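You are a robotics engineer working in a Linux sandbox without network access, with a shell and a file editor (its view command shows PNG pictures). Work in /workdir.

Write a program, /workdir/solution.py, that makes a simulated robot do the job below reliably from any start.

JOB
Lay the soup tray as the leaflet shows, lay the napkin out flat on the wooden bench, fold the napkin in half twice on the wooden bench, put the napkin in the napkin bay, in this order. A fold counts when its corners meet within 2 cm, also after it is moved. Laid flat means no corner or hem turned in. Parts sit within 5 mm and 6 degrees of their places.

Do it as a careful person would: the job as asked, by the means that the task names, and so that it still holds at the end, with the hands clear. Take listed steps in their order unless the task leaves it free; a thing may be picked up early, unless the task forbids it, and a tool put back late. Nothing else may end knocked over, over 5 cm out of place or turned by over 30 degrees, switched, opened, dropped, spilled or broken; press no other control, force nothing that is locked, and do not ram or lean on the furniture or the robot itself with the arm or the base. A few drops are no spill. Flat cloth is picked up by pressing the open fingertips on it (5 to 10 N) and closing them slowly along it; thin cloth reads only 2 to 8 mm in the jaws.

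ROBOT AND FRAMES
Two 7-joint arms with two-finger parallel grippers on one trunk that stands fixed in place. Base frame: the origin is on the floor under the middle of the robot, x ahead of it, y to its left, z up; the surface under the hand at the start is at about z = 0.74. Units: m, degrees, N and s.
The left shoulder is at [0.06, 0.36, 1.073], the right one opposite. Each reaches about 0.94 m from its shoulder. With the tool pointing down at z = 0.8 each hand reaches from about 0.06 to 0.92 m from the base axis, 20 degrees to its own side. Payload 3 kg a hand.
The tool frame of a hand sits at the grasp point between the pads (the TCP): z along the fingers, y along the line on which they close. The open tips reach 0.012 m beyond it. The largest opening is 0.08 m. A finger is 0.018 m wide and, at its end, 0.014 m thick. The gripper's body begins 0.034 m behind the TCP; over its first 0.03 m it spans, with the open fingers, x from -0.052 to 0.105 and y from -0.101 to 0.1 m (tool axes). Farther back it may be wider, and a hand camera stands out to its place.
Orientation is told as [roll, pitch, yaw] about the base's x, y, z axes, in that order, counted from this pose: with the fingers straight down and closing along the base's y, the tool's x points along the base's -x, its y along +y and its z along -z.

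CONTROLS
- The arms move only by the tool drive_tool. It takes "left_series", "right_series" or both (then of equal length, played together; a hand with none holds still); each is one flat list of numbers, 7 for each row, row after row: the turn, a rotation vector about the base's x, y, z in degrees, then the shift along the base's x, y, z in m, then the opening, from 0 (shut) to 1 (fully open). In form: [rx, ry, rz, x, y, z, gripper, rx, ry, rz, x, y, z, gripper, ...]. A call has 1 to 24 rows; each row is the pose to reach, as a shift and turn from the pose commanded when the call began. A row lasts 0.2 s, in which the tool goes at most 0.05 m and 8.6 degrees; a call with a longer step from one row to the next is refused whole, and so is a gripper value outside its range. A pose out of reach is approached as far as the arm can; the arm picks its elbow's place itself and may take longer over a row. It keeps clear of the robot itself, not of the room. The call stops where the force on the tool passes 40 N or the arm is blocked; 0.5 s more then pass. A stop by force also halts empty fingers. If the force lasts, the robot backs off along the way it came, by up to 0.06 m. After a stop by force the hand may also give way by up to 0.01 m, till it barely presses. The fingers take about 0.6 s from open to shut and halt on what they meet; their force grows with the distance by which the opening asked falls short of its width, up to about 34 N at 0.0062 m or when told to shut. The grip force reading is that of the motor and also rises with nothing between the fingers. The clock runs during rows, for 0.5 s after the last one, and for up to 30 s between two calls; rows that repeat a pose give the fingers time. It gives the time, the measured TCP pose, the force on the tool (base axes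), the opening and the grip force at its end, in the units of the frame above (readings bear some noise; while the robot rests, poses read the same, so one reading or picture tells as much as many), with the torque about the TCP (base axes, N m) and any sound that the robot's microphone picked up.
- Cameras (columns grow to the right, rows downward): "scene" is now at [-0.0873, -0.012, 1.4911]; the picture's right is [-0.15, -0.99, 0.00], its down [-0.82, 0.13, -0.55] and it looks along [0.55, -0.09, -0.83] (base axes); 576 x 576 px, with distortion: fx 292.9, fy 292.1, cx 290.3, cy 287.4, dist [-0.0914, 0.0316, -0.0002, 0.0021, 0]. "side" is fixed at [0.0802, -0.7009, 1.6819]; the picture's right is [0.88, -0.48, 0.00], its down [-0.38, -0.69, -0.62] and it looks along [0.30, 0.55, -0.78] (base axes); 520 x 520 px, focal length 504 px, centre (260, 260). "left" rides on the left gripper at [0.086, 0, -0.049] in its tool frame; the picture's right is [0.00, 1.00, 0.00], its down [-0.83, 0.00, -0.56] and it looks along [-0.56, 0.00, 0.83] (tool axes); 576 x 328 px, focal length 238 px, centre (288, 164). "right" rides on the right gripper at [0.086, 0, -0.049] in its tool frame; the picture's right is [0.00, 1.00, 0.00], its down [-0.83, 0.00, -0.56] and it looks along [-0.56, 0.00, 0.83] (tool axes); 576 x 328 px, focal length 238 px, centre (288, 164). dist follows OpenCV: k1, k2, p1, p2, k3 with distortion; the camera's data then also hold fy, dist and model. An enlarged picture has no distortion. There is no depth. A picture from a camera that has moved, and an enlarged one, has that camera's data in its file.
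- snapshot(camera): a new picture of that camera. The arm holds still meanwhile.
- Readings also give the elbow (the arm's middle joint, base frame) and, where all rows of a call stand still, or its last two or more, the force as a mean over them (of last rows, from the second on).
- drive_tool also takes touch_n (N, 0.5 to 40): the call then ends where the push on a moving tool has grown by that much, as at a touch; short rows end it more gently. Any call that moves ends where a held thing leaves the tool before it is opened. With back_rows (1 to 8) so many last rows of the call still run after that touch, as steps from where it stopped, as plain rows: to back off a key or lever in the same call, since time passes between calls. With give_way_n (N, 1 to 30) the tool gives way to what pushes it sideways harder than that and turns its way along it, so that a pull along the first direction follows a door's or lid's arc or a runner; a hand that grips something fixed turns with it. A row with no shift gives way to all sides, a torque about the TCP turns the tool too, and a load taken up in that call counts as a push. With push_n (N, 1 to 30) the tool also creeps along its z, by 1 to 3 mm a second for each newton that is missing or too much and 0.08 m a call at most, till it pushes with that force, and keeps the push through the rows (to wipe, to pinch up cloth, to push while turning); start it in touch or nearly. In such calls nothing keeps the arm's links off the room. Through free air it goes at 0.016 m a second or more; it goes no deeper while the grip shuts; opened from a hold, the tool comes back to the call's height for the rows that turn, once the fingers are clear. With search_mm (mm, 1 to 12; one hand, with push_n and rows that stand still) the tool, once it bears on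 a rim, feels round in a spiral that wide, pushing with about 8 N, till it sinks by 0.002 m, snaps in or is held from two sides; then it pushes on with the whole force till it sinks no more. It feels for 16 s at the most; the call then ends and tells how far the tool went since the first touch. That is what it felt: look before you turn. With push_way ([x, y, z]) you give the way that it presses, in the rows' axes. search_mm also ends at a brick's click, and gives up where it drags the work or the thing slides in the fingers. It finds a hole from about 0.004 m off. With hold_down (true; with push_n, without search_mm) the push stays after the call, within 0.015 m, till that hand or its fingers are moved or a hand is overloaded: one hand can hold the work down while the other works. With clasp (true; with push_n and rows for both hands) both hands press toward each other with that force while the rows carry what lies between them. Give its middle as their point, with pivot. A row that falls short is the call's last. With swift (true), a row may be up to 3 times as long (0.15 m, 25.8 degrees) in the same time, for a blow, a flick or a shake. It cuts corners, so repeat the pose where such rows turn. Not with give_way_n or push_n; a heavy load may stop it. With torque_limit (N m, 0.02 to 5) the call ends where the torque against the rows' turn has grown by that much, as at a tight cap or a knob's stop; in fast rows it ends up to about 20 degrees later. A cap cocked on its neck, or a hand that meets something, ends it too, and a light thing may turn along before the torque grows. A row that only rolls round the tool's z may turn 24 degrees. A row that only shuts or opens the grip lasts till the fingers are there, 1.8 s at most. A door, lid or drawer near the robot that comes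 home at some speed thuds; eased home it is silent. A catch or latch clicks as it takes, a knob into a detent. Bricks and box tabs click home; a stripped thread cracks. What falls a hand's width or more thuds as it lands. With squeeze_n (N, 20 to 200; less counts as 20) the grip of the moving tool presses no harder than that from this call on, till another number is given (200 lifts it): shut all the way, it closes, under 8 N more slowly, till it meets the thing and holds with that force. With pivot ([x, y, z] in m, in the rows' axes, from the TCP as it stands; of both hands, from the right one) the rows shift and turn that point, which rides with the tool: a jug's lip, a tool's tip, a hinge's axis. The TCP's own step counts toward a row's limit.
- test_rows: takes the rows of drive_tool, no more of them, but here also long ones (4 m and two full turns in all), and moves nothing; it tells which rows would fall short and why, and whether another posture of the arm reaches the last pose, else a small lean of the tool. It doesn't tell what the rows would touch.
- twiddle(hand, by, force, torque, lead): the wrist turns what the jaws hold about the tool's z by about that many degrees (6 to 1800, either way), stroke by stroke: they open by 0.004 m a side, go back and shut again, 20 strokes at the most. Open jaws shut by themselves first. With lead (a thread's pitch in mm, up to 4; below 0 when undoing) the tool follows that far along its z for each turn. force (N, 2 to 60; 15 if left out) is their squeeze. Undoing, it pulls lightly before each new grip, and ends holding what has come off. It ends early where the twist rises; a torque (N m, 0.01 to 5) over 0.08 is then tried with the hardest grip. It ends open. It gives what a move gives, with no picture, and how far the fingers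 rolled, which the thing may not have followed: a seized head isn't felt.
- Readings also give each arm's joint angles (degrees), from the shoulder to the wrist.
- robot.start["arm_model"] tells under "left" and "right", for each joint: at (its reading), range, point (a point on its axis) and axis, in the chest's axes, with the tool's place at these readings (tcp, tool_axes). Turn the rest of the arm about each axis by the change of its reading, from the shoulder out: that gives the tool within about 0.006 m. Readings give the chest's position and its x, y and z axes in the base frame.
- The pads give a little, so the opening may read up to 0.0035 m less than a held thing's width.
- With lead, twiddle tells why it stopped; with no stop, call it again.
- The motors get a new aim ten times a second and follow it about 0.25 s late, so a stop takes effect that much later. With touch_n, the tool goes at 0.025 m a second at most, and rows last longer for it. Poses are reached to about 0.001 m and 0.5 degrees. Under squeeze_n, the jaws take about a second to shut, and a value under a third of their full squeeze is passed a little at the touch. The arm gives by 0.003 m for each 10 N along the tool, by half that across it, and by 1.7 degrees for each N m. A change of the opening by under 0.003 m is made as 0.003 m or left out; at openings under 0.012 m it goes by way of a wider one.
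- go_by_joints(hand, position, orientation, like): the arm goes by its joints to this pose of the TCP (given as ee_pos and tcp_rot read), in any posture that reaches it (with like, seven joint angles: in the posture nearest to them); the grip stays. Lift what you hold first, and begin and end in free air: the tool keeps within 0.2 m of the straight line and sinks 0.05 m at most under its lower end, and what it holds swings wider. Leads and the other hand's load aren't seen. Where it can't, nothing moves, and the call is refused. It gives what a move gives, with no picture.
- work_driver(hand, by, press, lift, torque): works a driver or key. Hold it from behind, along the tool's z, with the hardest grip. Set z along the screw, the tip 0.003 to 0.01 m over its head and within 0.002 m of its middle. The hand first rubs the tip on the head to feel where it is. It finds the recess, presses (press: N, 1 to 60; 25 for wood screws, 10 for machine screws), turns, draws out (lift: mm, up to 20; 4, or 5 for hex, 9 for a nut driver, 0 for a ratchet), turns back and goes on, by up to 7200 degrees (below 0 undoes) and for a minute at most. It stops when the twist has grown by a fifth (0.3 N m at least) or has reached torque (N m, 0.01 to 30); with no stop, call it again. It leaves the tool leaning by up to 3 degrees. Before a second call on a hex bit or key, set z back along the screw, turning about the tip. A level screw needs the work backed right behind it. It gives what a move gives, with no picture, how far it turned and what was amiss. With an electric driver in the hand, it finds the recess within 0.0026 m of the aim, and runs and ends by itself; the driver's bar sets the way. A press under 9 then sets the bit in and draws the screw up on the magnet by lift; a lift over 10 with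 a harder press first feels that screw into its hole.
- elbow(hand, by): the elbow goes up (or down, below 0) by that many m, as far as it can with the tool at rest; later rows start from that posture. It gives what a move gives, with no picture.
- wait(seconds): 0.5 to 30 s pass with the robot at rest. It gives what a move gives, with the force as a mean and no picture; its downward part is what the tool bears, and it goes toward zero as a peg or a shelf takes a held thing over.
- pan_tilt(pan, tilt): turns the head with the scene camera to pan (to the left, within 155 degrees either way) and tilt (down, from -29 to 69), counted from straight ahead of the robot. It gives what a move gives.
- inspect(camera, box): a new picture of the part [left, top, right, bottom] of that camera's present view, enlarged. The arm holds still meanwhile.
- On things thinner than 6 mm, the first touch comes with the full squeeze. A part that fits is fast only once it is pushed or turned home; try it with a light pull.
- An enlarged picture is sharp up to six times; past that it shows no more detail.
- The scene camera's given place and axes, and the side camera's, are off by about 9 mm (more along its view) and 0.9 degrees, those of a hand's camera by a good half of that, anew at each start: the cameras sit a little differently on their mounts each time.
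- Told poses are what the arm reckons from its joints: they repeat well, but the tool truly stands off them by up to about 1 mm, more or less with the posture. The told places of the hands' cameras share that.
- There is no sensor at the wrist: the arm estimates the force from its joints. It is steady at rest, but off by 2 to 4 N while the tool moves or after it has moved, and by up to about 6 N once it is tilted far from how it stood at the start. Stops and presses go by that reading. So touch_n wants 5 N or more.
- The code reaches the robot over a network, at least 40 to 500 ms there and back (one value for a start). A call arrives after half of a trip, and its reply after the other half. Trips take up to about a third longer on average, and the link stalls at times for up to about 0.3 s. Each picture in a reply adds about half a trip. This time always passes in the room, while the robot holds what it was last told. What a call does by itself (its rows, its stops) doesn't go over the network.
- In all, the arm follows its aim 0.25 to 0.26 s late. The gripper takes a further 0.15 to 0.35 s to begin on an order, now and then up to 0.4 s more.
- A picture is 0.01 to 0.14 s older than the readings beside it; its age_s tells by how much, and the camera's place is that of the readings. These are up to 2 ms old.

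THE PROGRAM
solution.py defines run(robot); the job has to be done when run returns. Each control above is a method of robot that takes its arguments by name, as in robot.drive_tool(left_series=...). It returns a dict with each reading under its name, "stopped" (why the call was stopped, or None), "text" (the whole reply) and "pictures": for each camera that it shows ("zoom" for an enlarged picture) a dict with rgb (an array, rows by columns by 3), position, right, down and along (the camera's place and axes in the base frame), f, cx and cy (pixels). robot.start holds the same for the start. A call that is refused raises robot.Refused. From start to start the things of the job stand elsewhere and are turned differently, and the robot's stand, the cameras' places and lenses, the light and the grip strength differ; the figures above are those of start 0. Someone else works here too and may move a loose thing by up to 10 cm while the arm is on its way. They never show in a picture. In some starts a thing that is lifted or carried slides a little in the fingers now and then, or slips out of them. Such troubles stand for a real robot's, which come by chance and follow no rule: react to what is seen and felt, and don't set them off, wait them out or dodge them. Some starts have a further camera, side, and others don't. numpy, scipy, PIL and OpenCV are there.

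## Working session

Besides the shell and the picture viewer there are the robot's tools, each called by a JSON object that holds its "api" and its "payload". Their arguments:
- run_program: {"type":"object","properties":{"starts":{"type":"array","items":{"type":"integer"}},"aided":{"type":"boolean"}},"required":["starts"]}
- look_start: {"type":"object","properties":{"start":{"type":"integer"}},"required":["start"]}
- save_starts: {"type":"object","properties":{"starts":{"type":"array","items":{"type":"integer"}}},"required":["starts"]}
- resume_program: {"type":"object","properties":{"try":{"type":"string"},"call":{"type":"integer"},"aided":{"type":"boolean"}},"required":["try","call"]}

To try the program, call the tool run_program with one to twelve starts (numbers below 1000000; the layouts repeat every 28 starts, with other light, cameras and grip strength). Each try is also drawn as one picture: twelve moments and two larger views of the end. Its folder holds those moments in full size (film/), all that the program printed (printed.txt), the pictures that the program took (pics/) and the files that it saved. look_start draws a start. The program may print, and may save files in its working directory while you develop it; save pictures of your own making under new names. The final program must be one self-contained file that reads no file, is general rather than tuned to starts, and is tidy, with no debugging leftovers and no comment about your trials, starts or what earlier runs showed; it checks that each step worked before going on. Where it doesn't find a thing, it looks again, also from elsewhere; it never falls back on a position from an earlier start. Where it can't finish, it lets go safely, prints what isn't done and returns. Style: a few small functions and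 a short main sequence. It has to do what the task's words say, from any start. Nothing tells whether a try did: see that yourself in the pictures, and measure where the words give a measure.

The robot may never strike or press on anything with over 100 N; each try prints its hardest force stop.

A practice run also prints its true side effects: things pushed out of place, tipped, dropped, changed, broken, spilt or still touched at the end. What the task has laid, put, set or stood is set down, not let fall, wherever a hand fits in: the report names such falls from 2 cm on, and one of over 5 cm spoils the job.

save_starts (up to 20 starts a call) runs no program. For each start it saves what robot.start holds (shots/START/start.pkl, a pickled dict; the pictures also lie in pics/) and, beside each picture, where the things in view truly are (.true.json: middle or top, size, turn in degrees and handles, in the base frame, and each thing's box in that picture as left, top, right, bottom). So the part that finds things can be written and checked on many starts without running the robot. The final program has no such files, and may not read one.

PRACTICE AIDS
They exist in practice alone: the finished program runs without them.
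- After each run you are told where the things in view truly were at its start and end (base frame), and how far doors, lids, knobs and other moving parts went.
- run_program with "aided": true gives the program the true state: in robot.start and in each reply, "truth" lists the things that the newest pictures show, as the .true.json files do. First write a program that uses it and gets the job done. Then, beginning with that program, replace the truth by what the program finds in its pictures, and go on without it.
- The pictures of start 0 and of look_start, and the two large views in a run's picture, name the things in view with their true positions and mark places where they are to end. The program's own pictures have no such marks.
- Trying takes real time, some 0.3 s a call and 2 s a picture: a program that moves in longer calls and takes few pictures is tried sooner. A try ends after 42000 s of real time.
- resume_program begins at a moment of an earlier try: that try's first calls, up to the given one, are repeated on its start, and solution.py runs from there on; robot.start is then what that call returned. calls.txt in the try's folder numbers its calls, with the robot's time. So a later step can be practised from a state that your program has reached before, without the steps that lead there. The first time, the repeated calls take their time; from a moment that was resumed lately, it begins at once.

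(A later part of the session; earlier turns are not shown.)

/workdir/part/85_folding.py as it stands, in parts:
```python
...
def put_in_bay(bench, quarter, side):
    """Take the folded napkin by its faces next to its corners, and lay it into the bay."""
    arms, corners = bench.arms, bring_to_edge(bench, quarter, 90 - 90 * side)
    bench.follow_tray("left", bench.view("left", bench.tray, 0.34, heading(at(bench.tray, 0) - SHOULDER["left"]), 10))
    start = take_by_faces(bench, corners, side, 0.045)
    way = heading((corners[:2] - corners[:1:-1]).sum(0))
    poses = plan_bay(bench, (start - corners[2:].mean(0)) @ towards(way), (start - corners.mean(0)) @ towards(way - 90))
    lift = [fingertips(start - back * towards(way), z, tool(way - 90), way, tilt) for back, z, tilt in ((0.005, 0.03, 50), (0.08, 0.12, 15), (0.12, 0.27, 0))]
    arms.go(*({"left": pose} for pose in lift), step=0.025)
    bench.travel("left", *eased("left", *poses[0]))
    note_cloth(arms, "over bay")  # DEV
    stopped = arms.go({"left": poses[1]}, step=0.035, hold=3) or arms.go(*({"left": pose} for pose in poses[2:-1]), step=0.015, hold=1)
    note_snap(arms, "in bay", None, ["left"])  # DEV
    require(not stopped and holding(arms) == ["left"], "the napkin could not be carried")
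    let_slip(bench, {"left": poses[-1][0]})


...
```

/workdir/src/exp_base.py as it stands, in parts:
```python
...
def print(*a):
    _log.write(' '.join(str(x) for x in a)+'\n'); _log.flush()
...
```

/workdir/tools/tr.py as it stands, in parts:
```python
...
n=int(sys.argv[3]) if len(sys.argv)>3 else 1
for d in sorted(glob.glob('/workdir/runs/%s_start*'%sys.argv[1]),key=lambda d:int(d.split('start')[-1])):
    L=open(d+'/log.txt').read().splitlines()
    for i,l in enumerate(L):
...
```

View /workdir/view/a.png

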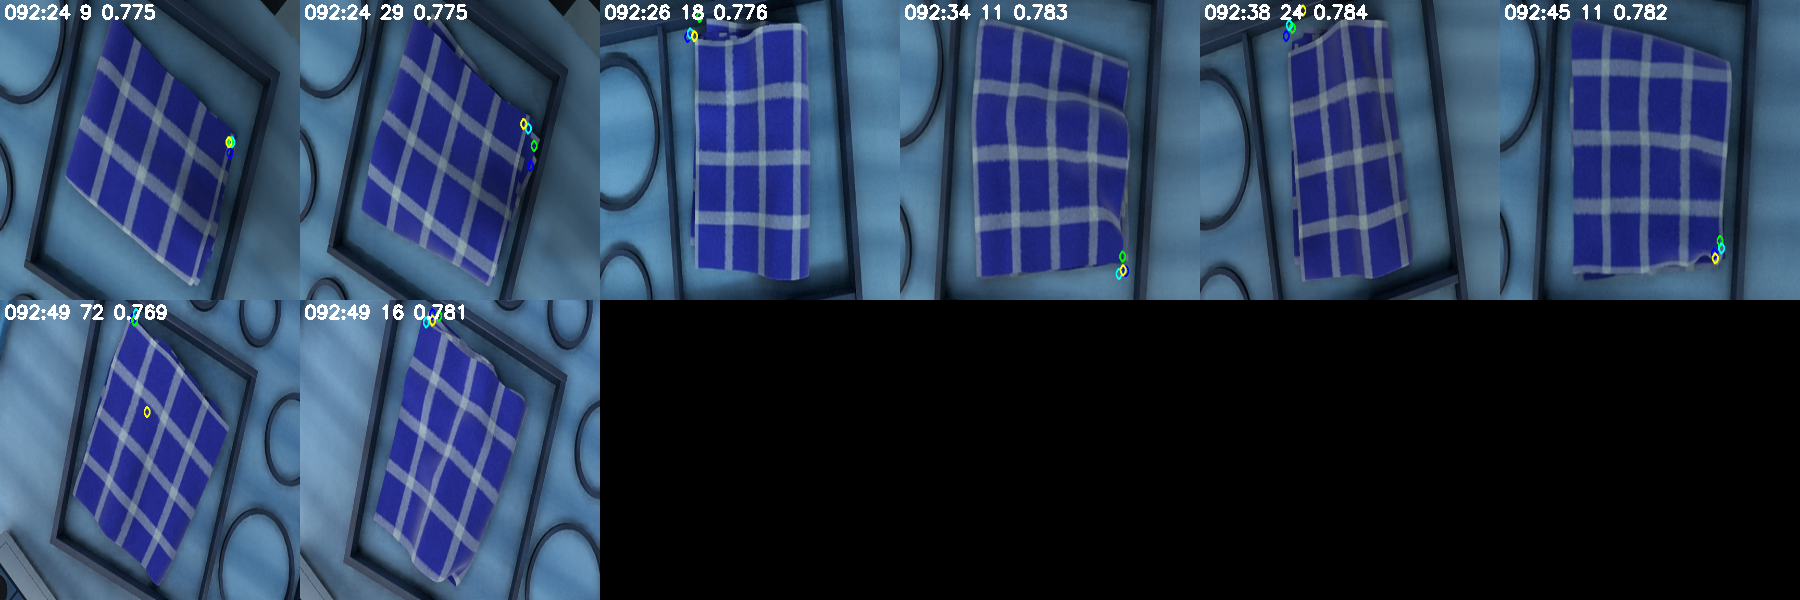

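```bash
cd /workdir; cat > dev/t48.py <<'E'
"""corner spread through fold 2 and the transfer"""
import sys,re,glob,numpy as np
for r in sys.argv[1:]:
  for d in sorted(glob.glob('/workdir/runs/%s_start*'%r),key=lambda d:int(d.split('start')[-1])):
    out=None
    for l in open(d+'/log.txt').read().splitlines():
        m=re.search(r' K (\[.*\])',l); K=m and np.array(eval(m[1]))
        if l.startswith('STAGE 2'): out=[]
        if out is None: continue
        if l.startswith('bay'): out.append(re.sub(r'\.\d+','',l.split(')')[0][4:]+')'))
        if m and l.startswith(('STAGE','  face','  over bay','  in bay','  open',' sheet')):
            D=np.linalg.norm(K[:,None]-K,axis=2); i,j=np.unravel_index(D.argmax(),D.shape)
            tag=l.split()[0][:4]; s='%s %d'%(tag,D.max())
            if tag in('over','in','open'): s+=str(abs(K[i]-K[j])).replace(' ','_').replace('__','_').replace('[_','[')
            if tag=='shee' and out and out[-1].startswith('shee'): out[-1]=s
            else: out.append(s)
        if l.startswith(('STAGE 3','TROUBLE')): print(d.split('/')[-1].replace('_start',':'),' '.join(out)); out=None
E
python dev/t48.py 081 083 089 092 | sed 's/shee/sh/g; s/STAG/S/g'
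```

```text
081:2 S 51 sh 49 face 54 (449 359 40) over 237[3_47_233] in 95[36_63_62] open 87[31_77_29] sh 89 S 89
081:2 S 14 sh 21 face 31 (449 359 40) over 34[16_8_29] in 31[16_6_27] open 21[20_0_8] sh 25 S 25
081:8 S 21 sh 20 face 21 (462 372 40) over 31[16_3_27] in 30[16_3_26] open 42[22_4_36] sh 28 S 28
081:9 S 13 sh 12 face 17 (443 353 40) over 15[8_2_13] in 17[9_4_15] open 14[14_1_0] sh 16 S 16
081:14 S 22 sh 22 face 21 (441 351 40) over 22[10_20_2] in 22[16_14_7] open 26[16_17_12] sh 28 S 28
081:19 S 22 sh 27 face 22 (444 354 40) over 28[4_23_17] in 30[6_12_27] open 27[2_3_27] sh 16 S 16
081:23 S 17 sh 17 face 20 (194 284 26) over 19[13_9_11] in 18[11_10_11] open 18[13_6_11] sh 20 S 20
083:0 S 30 sh 29 face 31 (432 342 40) over 29[18_2_23] in 29[19_2_23] open 21[16_7_13] sh 11 S 11
083:0 S 36 sh 35 face 37 (433 343 40) over 39[29_17_21] in 42[29_9_30] open 35[17_8_30] sh 27 S 27
083:1 S 9 sh 8 face 14 (451 361 40) over 21[0_11_19] in 26[3_11_24] open 8[4_7_1] sh 8 S 8
083:3 S 14 sh 24 face 19 (453 363 40) over 19[7_5_18] in 19[7_4_18] open 26[0_14_23] sh 11 S 11
083:3 S 44 sh 29 face 47 (453 363 40) over 50[16_9_47] in 59[26_7_53] open 33[17_9_28] sh 18 S 18
083:3 S 26 sh 27 face 36 (453 363 40) over 44[24_2_38] in 45[25_3_38] open 29[22_4_19] sh 22 S 22
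083:7 S 23 sh 23 face 24 (444 354 40) over 50[22_36_28] in 27[11_3_25] open 18[14_9_8] sh 22 S 22
083:12 S 16 sh 28 face 18 (274 184 33) over 15[6_8_12] in 15[6_8_12] open 16[1_14_9] sh 16 S 16
083:15 S 11 sh 16 face 14 (449 359 40) over 13[9_0_10] in 14[9_1_11] open 13[1_5_12] sh 6 S 6
083:15 S 9 sh 14 face 15 (449 359 40) over 52[31_27_33] in 32[9_14_28] open 10[5_6_7] sh 9 S 9
083:20 S 10 sh 8 face 12 (270 180 40) over 33[12_17_26] in 20[4_7_19] open 11[5_3_10] sh 6 S 6
083:20 S 23 sh 30 face 32 (270 180 40) over 27[9_7_25] in 27[8_7_25] open 13[8_1_11] sh 16 S 16
083:20 S 86
083:20 S 15 sh 24 face 19 (270 180 40) over 60[21_40_40] in 35[5_25_25] open 19[5_12_15] sh 16 S 16
083:21 S 23 sh 21 face 24 (190 280 26) over 24[20_3_14] in 25[21_2_14] open 40[40_6_0] sh 33 S 33
083:22 S 24 sh 22 face 20 (196 286 26) over 32[24_12_18] in 30[16_21_15] open 20[1_20_0] sh 16 S 16
089:26 S 8 sh 10 face 45 (547 637 40) over 48[48_5_5] in 49[48_4_10] open 105[103_10_18] sh 98 S 98
089:26 S 13 sh 19 face 22 (547 637 40) over 29[27_8_9] in 25[23_6_9] open 29[24_13_12] sh 28 S 28
089:34 S 17 sh 16 face 15 (444 354 40) over 25[6_13_21] in 29[17_19_15] open 15[13_7_4] sh 19 S 19
089:49 S 9 sh 10 face 13 (190 280 26) over 19[18_8_1] in 17[15_9_0] open 19[12_7_13] sh 27 S 27
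089:49 S 24 sh 26 face 15 (190 280 26) over 25[24_7_3] in 32[27_18_4] open 30[20_21_10] sh 35 S 35
092:24 S 7 sh 12 face 12 (458 548 40) over 17[4_15_7] in 12[1_10_7] open 8[2_8_3] sh 8 S 8
092:24 S 8 sh 12 face 18 (458 548 40) over 18[3_18_0] in 22[4_22_4] open 22[10_17_10] sh 28 S 28
092:26 S 18 sh 17 face 21 (547 637 40) over 22[20_9_2] in 23[21_9_5] open 22[18_13_1] sh 18 S 18
092:26 S 89
092:34 S 18 sh 18 face 20 (443 353 40) over 31[6_16_26] in 29[3_22_19] open 21[8_17_11] sh 11 S 11
092:38 S 58 sh 28 face 20 (551 641 40) over 19[16_11_4] in 20[15_13_4] open 20[14_14_5] sh 24 S 24
092:45 S 9 sh 8 face 12 (443 353 40) over 15[1_0_15] in 15[1_0_15] open 9[9_4_1] sh 11 S 11
092:49 S 70 sh 73 face 79 (190 280 26) over 79[2_49_62] in 81[12_56_58] open 72[42_49_33] sh 72 S 72
092:49 S 9 sh 13 face 17 (190 280 26) over 25[24_6_5] in 27[25_9_7] open 17[12_12_2] sh 15 S 15
```

```bash
cd /workdir && ls && wc -l part/* && cat part/80_holding*
```

```text
__pycache__
build.py
dev
mk.sh
part
part_068
part_072
part_073
part_081
part_083
pics
runs
shots
solution.py
src
start0
tools
view
view001.pkl
    69 part/10_basics.py
    98 part/20_views.py
   164 part/25_arms.py
   126 part/30_tray.py
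    93 part/40_ware.py
   162 part/45_find.py
   238 part/50_bench.py
   228 part/60_laying.py
   125 part/70_napkin.py
   285 part/80_holding.py
   218 part/82_spreading.py
   192 part/85_folding.py
    39 part/90_main.py
  2037 total


# ---------------------------------------------------------------- handling the napkin

# The fingers, opened by GAPE, gather a pleat that is PLEAT wide, FOOT from the hem and INSET from the corner.
GAPE, PLEAT, FOOT, INSET = 0.046, 0.038, 0.019, 0.011
PUSH, FIRM_PUSH = 9, 16
DROP = SIDE - PLEAT - FOOT
HANG = DROP + 0.035
# A lay by two hands: how far the hands are out from its end, how high, and how far they lean.
# It begins SWEEP behind, so that the lower hem is brushed along the bench.
SWEEP, AMIDST = DROP + 0.06, 0.12
SLOPE = [(0.015 - SWEEP, DROP - 0.005, 0), (-0.228, 0.223, 0), (-0.167, 0.165, 0), (-0.107, 0.108, -17), (-0.047, 0.05, -34)]
LANDING = [(-0.01, 0.03, -34), (-0.003, 0.022, -31), (0, 0.014, -27), (0, 0.009, -22), (0, 0.007, 5)]
STANDBY = (np.array([0.38, -0.18, 1.03]), tool(60))


def fingertips(xy, z, rotation, way=0, tilt=0):
    """The pose with the fingertips z above this place of the bench and the hand leant by tilt towards way."""
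    rotation = turn(at(towards(way + 90), 0), tilt) @ rotation
    return at(xy, BENCH + z) - 0.012 * rotation[:, 2], rotation


class Hold:
    """Both hands at a hem, half a span from its middle. line runs from right to left hand, way out over the hem."""

    def __init__(self, middle, line, side, half):
        self.middle, self.line, self.side, self.half, self.way = np.asarray(middle), line, side, half, line + 90 * side
        self.ends = dict(zip(HANDS, middle + half * np.outer([1, -1], towards(line))))

    @classmethod
    def between(cls, a, b, inset=0.0):
        """The hold on the hem from a to b that has the cloth on its left."""
        line = (heading(b - a) + 22) % 180 - 22
        return cls((a + b) / 2, line, -np.sign(towards(line) @ (b - a)), distance(a, b) / 2 - inset)

    def to(self, middle, line):
        return Hold(middle, line, self.side, self.half)

    def within(self, hem, shift):
        """This hold on that wider one: at its right end (shift -1), in its middle (0) or at its left end (1)."""
        return self.to(hem.middle + shift * (hem.half - self.half) * towards(hem.line), hem.line)

    def wider(self, by):
        return Hold(self.middle, self.line, self.side, self.half + by)

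    def corners(self):
        return dict(zip(HANDS, self.middle + (self.half + INSET) * np.outer([1, -1], towards(self.line))))

    def poses(self, out=0.0, z=0.0, tilt=0, opening=0.0):
        """The inner fingers behind the pleat, or so far out from there. The hands lean apart for room and reach."""
        poses = {}
        for hand, outward in zip(HANDS, (self.line, self.line + 180)):
            xy = self.ends[hand] + (out + opening / 2 - PLEAT - FOOT) * towards(self.way)
            wrist = xy + 0.207 * np.sin(np.radians(max(tilt, 0))) * towards(self.way)
            lean = max(15 * ramp(self.half, 0.11, 0.06), 20 * ramp(distance(wrist, SHOULDER[hand]), 0.765, 0.83),
                       22 * ramp(self.half, 0.125, 0.09) * ramp(self.line, 85, 60) * (z > 0.085))
            pose = fingertips(xy - 0.009 * min(lean / 10, 1) * towards(outward), z + 0.009 * np.sin(np.radians(lean)),
                              tool(outward + 180, -lean), self.way, tilt)
            poses[hand] = eased(hand, *pose) if z > 0.05 else pose
        return poses

    def astride(self, z, tilt=0):
        """The open fingers over the place of the pleat."""
        return self.poses((PLEAT - GAPE) / 2, z, tilt, GAPE)

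    def __str__(self):  # DEV
        return _fmt((self.middle, float(self.line), int(self.side), self.half))  # DEV


def awkwardness(relief, poses):
    """The cost of these poses by room, by reach, and by how near the right hand is to the left shoulder."""
    cost = 0
    for hand, (position, rotation) in poses.items():
        strained = strain(hand, position, rotation)
        cost += relief.crowding(hand_points(GAPE) @ rotation.T + position) + 1.5 * strained ** 2 + 40 * max(strained - 0.9, 0)
    return cost + (150 * max(0.34 - off_left_shoulder(*poses["right"]), 0) if "right" in poses else 0)


def off_left_shoulder(position, rotation):
    return min(distance(position - back * rotation[:, 2], SHOULDER["left"]) for back in (0, 0.207))


def effort(relief, poses):
    """The cost of pressing in these poses; near its shoulder the left arm judders when it presses on cloth."""
    return awkwardness(relief, poses) + (200 * max(0.475 - off_left_shoulder(*poses["left"]), 0) if "left" in poses else 0)


def crossing(hold, out=0.0):
    """The cost of the right arm's coming near the left one, with the hands so far out from this hold."""
    x, y = hold.middle + (out - PLEAT - FOOT) * towards(hold.way)
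    excess = [(y - 0.26 - 0.0042 * hold.line) / 0.025, (x - 0.56 - 0.006 * hold.line) / 0.03, (20 - hold.line) / 20, (hold.line - 120) / 20]
    return np.sum(np.maximum(excess, 0) ** 2)


def hold_effort(relief, hold):
    return effort(relief, hold.astride(0.008)) + crossing(hold)


def hang_effort(hold, out):
    """The cost of holding the napkin up so far out from this hold."""
    poses = hold.poses(out, HANG)
    stretched, (x, y, _) = max(stretch(hand, *pose) for hand, pose in poses.items()), poses["right"][0]
    return 40 * max(stretched - 0.75, 0) + crossing(hold, out) / 2 + 500 * (max(0.26 - x, 0) + max(y - 0.39, 0))


def is_free(bench, relief, points, margin):
    """Whether all these places are on the bare bench."""
    on_bench = (points[:, 0] > bench.front + margin) & (points[:, 1] < bench.left - margin)
    return on_bench.all() and relief.grown[(-1, *cells(points))].max() < BENCH + 0.005


def creases(corners):
    """The holds that pinch the flat napkin up along one of its two middle lines, to be drawn out to either side."""
    middles = (corners + np.roll(corners, -1, 0)) / 2
    holds = [Hold.between(middles[k], middles[k - 2], INSET) for k in range(4)]
    return [hold.to(hold.middle + (FOOT + PLEAT / 2) * towards(hold.way), hold.line) for hold in holds]


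def survey(bench, pitch=0.025):
    """The places where the napkin can be spread: for each, by the way that a hem faces, its cost, its hold and the cost of halving it."""
    relief, squares = bench.relief(), []
    points = box((-0.155, -0.155, 0), (0.155, 0.155, 0), 0.03)
    for x, y, slope in itertools.product(np.arange(0.18, 0.4, pitch), np.arange(0.17, 0.46, pitch), range(0, 90, 10)):
        middle = np.array([bench.front + x, bench.left - y])
        if is_free(bench, relief, on_tray([*middle, slope], points), 0.015):
            corners = middle + SIDE / 2 ** 0.5 * towards(slope - 45 + np.arange(0, 360, 90)).T
            hems = [Hold.between(corners[k], corners[k - 3], INSET) for k in range(4)]
            halving = [hold_effort(relief, hold) for hold in creases(corners)[:2]]
            squares.append({slope + 90 * k: (hold_effort(relief, hem), hem, halving[k % 2]) for k, hem in enumerate(hems)})
    return squares if len(squares) > 120 or pitch < 0.015 else survey(bench, pitch / 2)


def holding(arms):
    return [hand for hand in HANDS if 0.0006 < arms.width(hand) < 0.012 and arms.opening[hand] == 0]


def hover(bench, poses, opening):
    """Bring the hands to these poses from above, one after the other and each in its natural posture."""
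    arms, middle = bench.arms, np.mean([position for position, _ in poses.values()], axis=0)
    for hand, (position, rotation) in poses.items():
        above = eased(hand, at(position + 0.05 * unit(position - middle), BENCH + 0.17), rotation)
        bench.travel(hand, *above, opening)
        arms.repose(hand, *above)
    lower = {hand: (at(position, max(position[2], BENCH + 0.06)), rotation) for hand, (position, rotation) in poses.items()}
    require(not arms.go(lower, poses, hold=1), "the hands cannot get to the napkin")


def press(arms, hands):
    """Let the fingertips sink from just above the cloth till they bear on it."""
    for rows, push in ((5, 7), (3, PUSH), (3, PUSH), (3, PUSH), (3, PUSH)):
        before = [arms.pose(hand)[0][2] for hand in hands]
        require(not arms.go({hand: () for hand in hands}, rows=rows, push_n=push), "the fingers met something hard")
        if push == PUSH and all(z - arms.pose(hand)[0][2] < 0.0015 or arms.state[hand + "_contact_force"][2] > 7 for z, hand in zip(before, hands)):
            break
    require(all(arms.pose(hand)[0][2] < BENCH + 0.037 for hand in hands), "something hard lies under the napkin")


def work_fingers(arms, hands, opening, outward, push=PUSH):
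    """Open or close the fingers slowly while they press; with outward, only the finger on that side moves."""
    goal = {}
    for hand in hands:
        position, rotation = arms.pose(hand)
        goal[hand] = position + (opening - arms.opening[hand]) / 2 * (rotation[:2, 1] @ outward) * rotation[:, 1], None, opening
    arms.go(goal, rows=10, hold=2 * (opening > 0.012), push_n=push)


def pinch(arms, hands, outward):
    """Press the open fingertips on the cloth, close them slowly along it and grip what they have gathered."""
    press(arms, hands)
    work_fingers(arms, hands, 0.008, outward)
    arms.go({hand: (arms.pose(hand)[0] + 0.001 * UP, None, 0.0) for hand in hands}, hold=2)
    if any(arms.state[hand + "_grip_force"] < 15 for hand in hands):
        arms.go({hand: (arms.pose(hand)[0] + 0.002 * UP,) for hand in hands}, hold=3)
    if weak := [hand for hand in holding(arms) if arms.state[hand + "_grip_force"] < 8]:
        arms.go({hand: (None, None, 0.014) for hand in weak}, hold=1)
        arms.go({hand: (None, None, 0.0) for hand in weak}, hold=4)
        note("WEAK", weak, [arms.state[hand + "_grip_force"] for hand in weak])  # DEV
    note_cloth(arms, "pinched")  # DEV
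    arms.misses = 0 if holding(arms) == list(hands) else arms.misses + 1
    if arms.misses and len(hands) == 2:
        press(arms, hands)
        work_fingers(arms, hands, GAPE, outward)
    require(not arms.misses, "the fingers missed the napkin")


def lower_cloth(bench, hands):
    """Lower the cloth that these hands hold onto the bench, well in from its edges. Returns why that stopped, or None."""
    relief, poses = bench.relief(), {hand: bench.arms.pose(hand) for hand in hands}
    middle = np.mean([position for position, _ in poses.values()], axis=0)
    shift = (middle[2] > BENCH + 0.1) * at(np.clip(middle[:2], (bench.front + 0.2, -1), (1, bench.left - 0.13)) - middle[:2], 0)
    drop = max(-max(relief.rise(hand_points(GAPE) @ r.T + p + shift)[1] for p, r in poses.values()) - 0.006, 0)
    return bench.arms.go(*({hand: (p + shift - z * UP,) for hand, (p, _) in poses.items()} for z in (0, drop)), step=0.03)


def withdraw(bench):
    """Set down any cloth that is still held, open the fingers, and take the hands up and the right one away."""
    arms = bench.arms
    if holding(arms) and lower_cloth(bench, holding(arms)) and holding(arms) == list(HANDS):
        arms.go({"right": (None, None, 0.03)}, rows=3)
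        bench.travel("right", *STANDBY)
        lower_cloth(bench, ["left"])
    if holding(arms):
        arms.go({hand: (None, None, 0.03) for hand in holding(arms)}, rows=3)
    low = {hand: arms.pose(hand) for hand in HANDS if arms.pose(hand)[0][2] < BENCH + 0.12}
    if low:
        arms.go(*({hand: (at(position, BENCH + heights[hand]) - 0.02 * rotation[:, 2],) for hand, (position, rotation) in low.items()}
                  for heights in ({"left": 0.08, "right": 0.08}, {"left": 0.17, "right": 0.11})), rows=2)
    if arms.pose("right")[0][1] > STANDBY[0][1] + 0.02:
        bench.travel("right", *STANDBY)


def aim_at_corners(bench, hold):
    """The hold on the two corners that the hands' cameras show about at those of this one."""
    corners = [Sheet(bench.look(hand), xy, BENCH + 0.001).corner_near(xy, (hold.way, heading(xy - hold.middle)))
               for hand, xy in hold.corners().items()]
    note_corners(hold, corners)  # DEV
    require(all(corner is not None for corner in corners), "the napkin's corners are not where they should be")
    return Hold((corners[0] + corners[1]) / 2, heading(corners[0] - corners[1]), hold.side, distance(*corners) / 2 - INSET)


def take(arms, hold, outward):
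    """Pinch up a pleat with both hands; after a miss, with more weight on one finger or the other."""
    tilt = (0, 0.7, -0.7)[arms.misses % 3]
    require(not arms.go(hold.astride(0.012, tilt), hold=1), "the hands cannot get to the napkin")
    pinch(arms, HANDS, outward)


def carry(arms, hold, end, out, height, tilt=0):
    """Turn the hold till the arms do not cross, lift the napkin to this height, and bring it so far out from this end."""
    way = [hold.poses(z=0.04)]
    if hold.line < (55 if height > 0.2 else 35):
        pivot = hold.ends["right"] + 0.3 * (end.middle - hold.middle)
        way += [hold.to(pivot + hold.half * towards(line), line).poses(z=0.09) for line in np.linspace(hold.line, 60, 4)[1:]]
        hold = hold.to(pivot + hold.half * towards(60), 60)
    start = hold.to(hold.middle - (height - 0.2) * 0.7 * towards(hold.way), hold.line)
    shift = end.middle + out * towards(end.way) - start.middle
    shares = np.linspace(0, 1, int(max(abs(end.line - start.line) / 15, np.linalg.norm(shift) / 0.08)) + 2)
    way += [end.to(start.middle + s * shift, start.line + s * (end.line - start.line)).poses(0, height, s * tilt) for s in shares]
    if arms.go(*way, step=0.04, hold=2) and holding(arms) == list(HANDS):
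        arms.go(way[-1], step=0.04)
    note_cloth(arms, "hang")  # DEV
    if holding(arms) != list(HANDS) or max(distance(arms.pose(hand)[0], way[-1][hand][0]) for hand in HANDS) > 0.025:
        arms.go(start.poses(z=min(arms.pose("left")[0][2] - BENCH, height)), step=0.04)
        raise Unfinished("the napkin could not be carried")


def widest(hold):
    """The hold, as wide as drawing its hem taut can make it."""
    return hold.wider(min(0.03, SIDE / 2 - INSET + 0.008 - hold.half))


def draw_taut(arms, end, out):
    """Move the hands apart till the hem between them is taut. Returns the hold with that span."""
    def span(poses):
        return distance(*(position for position, _ in poses))

    def reached():
        return wide.wider((span(map(arms.pose, HANDS)) - span(wide.poses(out, HANG).values())) / 2)

    wide = widest(end)
    arms.go(wide.poses(out, HANG), step=0.0015, touch_n=5)
    if 0 < (short := SIDE / 2 - INSET + 0.004 - reached().half) < 0.008:
        arms.go(reached().wider(short).poses(out, HANG), step=0.001, touch_n=5)
    note("taut", end.half, reached().half - end.half, arms.state["stopped"] is not None)  # DEV
    return reached().wider(-0.001)


def shake(arms, hold, out):
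    """Shake the hanging napkin, so that what is turned in at its lower hem falls open."""
    note_cloth(arms, "unshaken")  # DEV
    arms.go(*5 * [hold.poses(out + 0.07, HANG), hold.poses(out - 0.07, HANG)], hold.poses(out, HANG), step=0.15, hold=3, swift=True)
    note_cloth(arms, "shaken")  # DEV


def set_down(arms, end):
    """Set the held hem down with its foot outwards, step back with the inner fingers, and draw the pleat flat with the outer ones."""
    stopped, outward = arms.go(*(end.poses(*step) for step in LANDING), step=0.02, hold=1), towards(end.way)
    require(not stopped and holding(arms) == list(HANDS), "the napkin could not be set down")
    press(arms, HANDS)
    work_fingers(arms, HANDS, 0.036, -outward)
    level = {hand: (arms.pose(hand)[0] + at(0.001 * outward, -0.002), rotation) for hand, (_, rotation) in end.poses().items()}
    arms.go(level, rows=3, hold=3, push_n=FIRM_PUSH)
    work_fingers(arms, HANDS, 0.078, outward, FIRM_PUSH)
    note_snap(arms, "opened", end)  # DEV
```

```bash
cd /workdir && cat part/85_folding*
```

```text
# ---------------------------------------------------------------- folding the napkin

# A folded napkin is taken by its faces where it juts out over the bench's left edge, ASIDE from its corners.
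JUT, ASIDE = 0.025, 0.066
# The way of the fold from hanging free to lying: how far it is from its end, how high, and how far the hands lean.
DRAPE = [(0.19, 0.168, 38), (0.16, 0.138, 38), (0.12, 0.102, 38), (0.07, 0.06, 38), (0.04, 0.035, 38), (0, 0.035, 38)]


def drape(end):
    return [end.poses(PLEAT + FOOT - back, z, tilt) for back, z, tilt in DRAPE]


def plan_fold(bench, corners, last):
    """The middle line by which the flat napkin is best taken, rather the one that halves the hem held last, and where it is to end."""
    def cost(end):
        middle = end.middle - SIDE / 4 * towards(end.way)
        is_clear = is_free(bench, relief, on_tray([*middle, end.way], box((-0.09, -0.155, 0), (0.085, 0.155, 0), 0.03)), 0.008)
        sliding, way = effort(relief, {"left": fingertips(middle + 0.08 * towards(end.line), 0.014, tool(0))}), drape(end)
        leaning = max(abs(rotation[2, 0]) for poses in way for _, rotation in poses.values())
        return (max(awkwardness(relief, poses) for poses in way) + crossing(end, PLEAT + FOOT) / 2 + sliding + 20 * leaning
                + abs(end.line - 90) / 4 + 8 * (bench.left - middle[1]) + 100 * (not is_clear))

    relief, holds = bench.relief(), creases(corners)
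    hold = min(holds, key=lambda hold: hold_effort(relief, hold) + (6 * (towards(hold.line) @ towards(last.line)) ** 2 if last else 0))
    ends = [Hold((x, bench.left - y), line, side, hold.half) for x in np.arange(0.42, 0.68, 0.02) for y in np.arange(0.17, 0.33, 0.03)
            for line in (70, 80, 90) for side in (-1, 1)]
    end = min(ends, key=cost)
    note("fold 1", str(hold), hold_effort(relief, hold), str(end), cost(end), "last", str(last))  # DEV
    return next(other for other in holds if other.side == end.side and abs(other.line - hold.line) < 1), end


def fold_once(bench, sheet, last):
    """Lift the flat napkin by its middle line and lay it down with both halves together.

    Returns the strip and the way that its open edge faces.
    """
    arms, (hold, end) = bench.arms, plan_fold(bench, sheet.corners(90), last)
    hover(bench, hold.astride(0.045), GAPE)
    take(arms, hold, np.zeros(2))
    carry(arms, hold, end, PLEAT + FOOT - DRAPE[0][0], *DRAPE[0][1:])
    stopped = arms.go(*drape(end)[1:], step=0.02, hold=1)
    note_cloth(arms, "draped")  # DEV
    require(not stopped and holding(arms) == list(HANDS), "the napkin could not be laid down folded")
    let_slip(bench, {hand: position - 0.03 * rotation[:, 2] for hand, (position, rotation) in drape(end)[-1].items()})
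    strip = look_at_napkin(bench, end.middle - SIDE / 4 * towards(end.way), 0.3)
    note("strip", sides_of(strip.corners(end.line)), strip.share)  # DEV
    note_fold(1)  # DEV
    require(np.all(abs(sides_of(strip.corners(end.line)) - [SIDE, SIDE / 2, SIDE, SIDE / 2]) < 0.014), "the first fold is not even")
    return strip, end.way + 180


def slide(bench, start, end, spin):
    """Press the open left fingertips on the napkin and draw it along, turning it by spin."""
    arms = bench.arms
    hover(bench, {"left": fingertips(start, 0.014, tool(-spin / 2))}, 0.05)
    press(arms, ["left"])
    z = arms.pose("left")[0][2]
    arms.go({"left": (at(end, z), tool(spin / 2))}, rows=int(max(distance(start, end) / 0.012, abs(spin) / 4)) + 1, hold=2, push_n=7)
    withdraw(bench)


def bring_to_edge(bench, sheet, way):
    """Slide the napkin till its side that faces way juts out. Returns its corners, those of that side first and as if level."""
    corners = sheet.corners(way + 90)
    lengths = sides_of(corners)[[3, 1], None]
    for _ in range(6):
        along = unit((corners[:2] - corners[:1:-1]).sum(0))
        corners[:2] = corners[:1:-1] + lengths * along
        front, spin = corners[:2].mean(0), (270 - heading(along)) % 360 - 180
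        note("edge", front[1] - bench.left, spin, corners)  # DEV
        if abs(front[1] - bench.left - JUT) < 0.005 and abs(spin) < 7:
            return corners
        start = front - 0.07 * along
        end = np.array([np.clip(start[0], 0.53, 0.6), bench.left + JUT - 0.07])
        slide(bench, start, end, spin)
        corners = look_at_napkin(bench, end + [0, 0.07 - lengths.mean() / 2], 0.2 + lengths.mean() / 2.3).corners(180)
    raise Unfinished("the napkin could not be brought to the bench's edge")


def take_by_faces(bench, corners, side, aside):
    """Grip the drooping side from below and above, near its far (side 1) or near corner. Returns where the fingertips are."""
    arms, along = bench.arms, unit((corners[:2] - corners[:1:-1]).sum(0))
    way, xy = heading(along), corners[int(side < 0)] + side * aside * unit(corners[1] - corners[0])
    xy += along * (bench.left + 0.0025 - xy[1]) / along[1]

    def jaws(out, z, opening):
        return {"left": (*fingertips(xy + (out - opening / 4) * along, z + 0.433 * opening, tool(way - 90), way, 60), opening)}

    bench.travel("left", *jaws(0.08, 0.07, 0.07)["left"])
    require(not arms.go(jaws(0.06, -0.034, 0.07), jaws(0, -0.034, 0.07), step=0.03, hold=1), "the hand cannot get to the bench's edge")
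    arms.go(jaws(0, -0.002, 0.04), jaws(0, 0, 0.008), rows=4)
    arms.shut(["left"])
    note_snap(arms, "face", None, ["left"])  # DEV
    require(holding(arms) == ["left"], "the fingers missed the napkin")
    return xy


def let_slip(bench, away):
    """Open the fingers wide under the napkin's edge and draw each hand away to its position."""
    bench.arms.go({hand: (None, None, GAPE) for hand in away}, rows=4, hold=2)
    note_cloth(bench.arms, "open")  # DEV
    bench.arms.go({hand: (position,) for hand, position in away.items()}, step=0.012, hold=1)
    withdraw(bench)


def fold_again(bench, strip, side):
    """Take the strip's left end by its faces and roll it over onto its right end."""
    arms, corners = bench.arms, bring_to_edge(bench, strip, 90)
    start, back = take_by_faces(bench, corners, side, ASIDE), unit((corners[:1:-1] - corners[:2]).sum(0))
    way, end = heading(back), 2 * (corners.mean(0) - start) @ back - 0.01
    arc = [fingertips(start + run * back, z, tool(way + 90), way, tilt) for run, z, tilt in (
        (0.01, 0.02, -56), (0.04, 0.05, -25), (0.09, 0.07, 10), (0.14, 0.07, 35), (0.2, 0.055, 40), (end, 0.035, 40))]
    note("arc", bench.relief().crowding(hand_points(GAPE) @ arc[-1][1].T + arc[-1][0]))  # DEV
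    stopped = arms.go(*({"left": pose} for pose in arc), step=0.02, hold=1)
    note_snap(arms, "turned", None, ["left"])  # DEV
    require(not stopped and holding(arms) == ["left"], "the napkin could not be turned over")
    let_slip(bench, {"left": arc[-1][0] - 0.03 * arc[-1][1][:, 2]})
    quarter = look_at_napkin(bench, corners.mean(0) + SIDE / 4 * back, 0.26)
    note("quarter", sides_of(quarter.corners(90)), quarter.share)  # DEV
    note_fold(2)  # DEV
    require(np.all(abs(sides_of(quarter.corners(90)) - SIDE / 2) < 0.017), "the second fold is not even")
    return quarter


def plan_bay(bench, hang, aside):
    """The poses that lay the napkin into the bay and leave it; it hangs so far below the fingers, so far to one side."""
    def poses(way, yaw, tilt):
        end = on_tray(bench.tray, BAY) + (hang - SIDE / 4 - 0.01) * towards(way) + 0.75 * aside * towards(yaw)
        steps = [(-hang - 0.008, 0.27), (-hang - 0.008, hang + 0.02), (-hang, hang - 0.002), (-hang / 2 + 0.012, hang / 2 + 0.022),
                 (0, 0.025 + max(tilt, 0) / 2000), (0.045, 0.055)]
        return [fingertips(end + run * towards(way), z + FLOOR - BENCH, tool(yaw), way, tilt) for run, z in steps]

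    def cost(option):
        way = poses(*option)
        strained = max(strain("left", *pose) for pose in way[1:])
        crowding = max(relief.crowding(hand_points(GAPE) @ rotation.T + position) for position, rotation in way[2:])
        return crowding + 1.5 * strained ** 2 + 40 * max(strained - 0.9, 0) + (40 - option[2]) / 8

    relief = bench.relief()
    options = [(way, way + a, tilt) for way in bench.tray[2] + np.arange(0, 360, 90) for a in (-90, 90) for tilt in (40, 33, 26, 18, 10, 0, -12)]
    note("bay", min(options, key=cost), min(map(cost, options)))  # DEV
    return poses(*min(options, key=cost))


def put_in_bay(bench, quarter, side):
    """Take the folded napkin by its faces next to its corners, and lay it into the bay."""
    arms, corners = bench.arms, bring_to_edge(bench, quarter, 90 - 90 * side)
    bench.follow_tray("left", bench.view("left", bench.tray, 0.34, heading(at(bench.tray, 0) - SHOULDER["left"]), 10))
    start = take_by_faces(bench, corners, side, 0.045)
    way = heading((corners[:2] - corners[:1:-1]).sum(0))
    poses = plan_bay(bench, (start - corners[2:].mean(0)) @ towards(way), (start - corners.mean(0)) @ towards(way - 90))
    lift = [fingertips(start - back * towards(way), z, tool(way - 90), way, tilt) for back, z, tilt in ((0.005, 0.03, 50), (0.08, 0.12, 15), (0.12, 0.27, 0))]
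    arms.go(*({"left": pose} for pose in lift), step=0.025)
    bench.travel("left", *eased("left", *poses[0]))
    note_cloth(arms, "over bay")  # DEV
    stopped = arms.go({"left": poses[1]}, step=0.035, hold=3) or arms.go(*({"left": pose} for pose in poses[2:-1]), step=0.015, hold=1)
    note_snap(arms, "in bay", None, ["left"])  # DEV
    require(not stopped and holding(arms) == ["left"], "the napkin could not be carried")
    let_slip(bench, {"left": poses[-1][0]})


def check_bay(bench):
    """See that the napkin lies folded within its bay."""
    sheet = look_at_napkin(bench, on_tray(bench.tray, BAY), 0.26)
    corners, reach = sheet.corners(bench.tray[2]), abs(in_tray(bench.tray, sheet.outline) - BAY).max()
    note("laid", sides_of(corners), reach)  # DEV
    note_fold(3)  # DEV
    note_quarter(bench, corners)  # DEV
    require(reach < 0.11 and 0.1 < sides_of(corners).min() and sides_of(corners).max() < 0.185, "the napkin did not come to lie well in its bay")


def serve_napkin(bench):
    """Spread, fold and put away the napkin; whatever does not come out well is begun anew."""
    squares, near = survey(bench), (0.8, bench.left - 0.2)
    bench.travel("right", *STANDBY)
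    for _ in range(6):
        sheet, last = spread(bench, squares, near)
        note_fold(0)  # DEV
        try:
            strip, way = fold_once(bench, sheet, last)
            side = np.sign(towards(way)[0])
            bench.rest("right")
            put_in_bay(bench, fold_again(bench, strip, side), side)
            check_bay(bench)
            return bench.rest("left")
        except Unfinished as trouble:
            note("TROUBLE", trouble)  # DEV
            withdraw(bench)
            near = sheet.middle
    raise Unfinished("the napkin could not be folded evenly")
```

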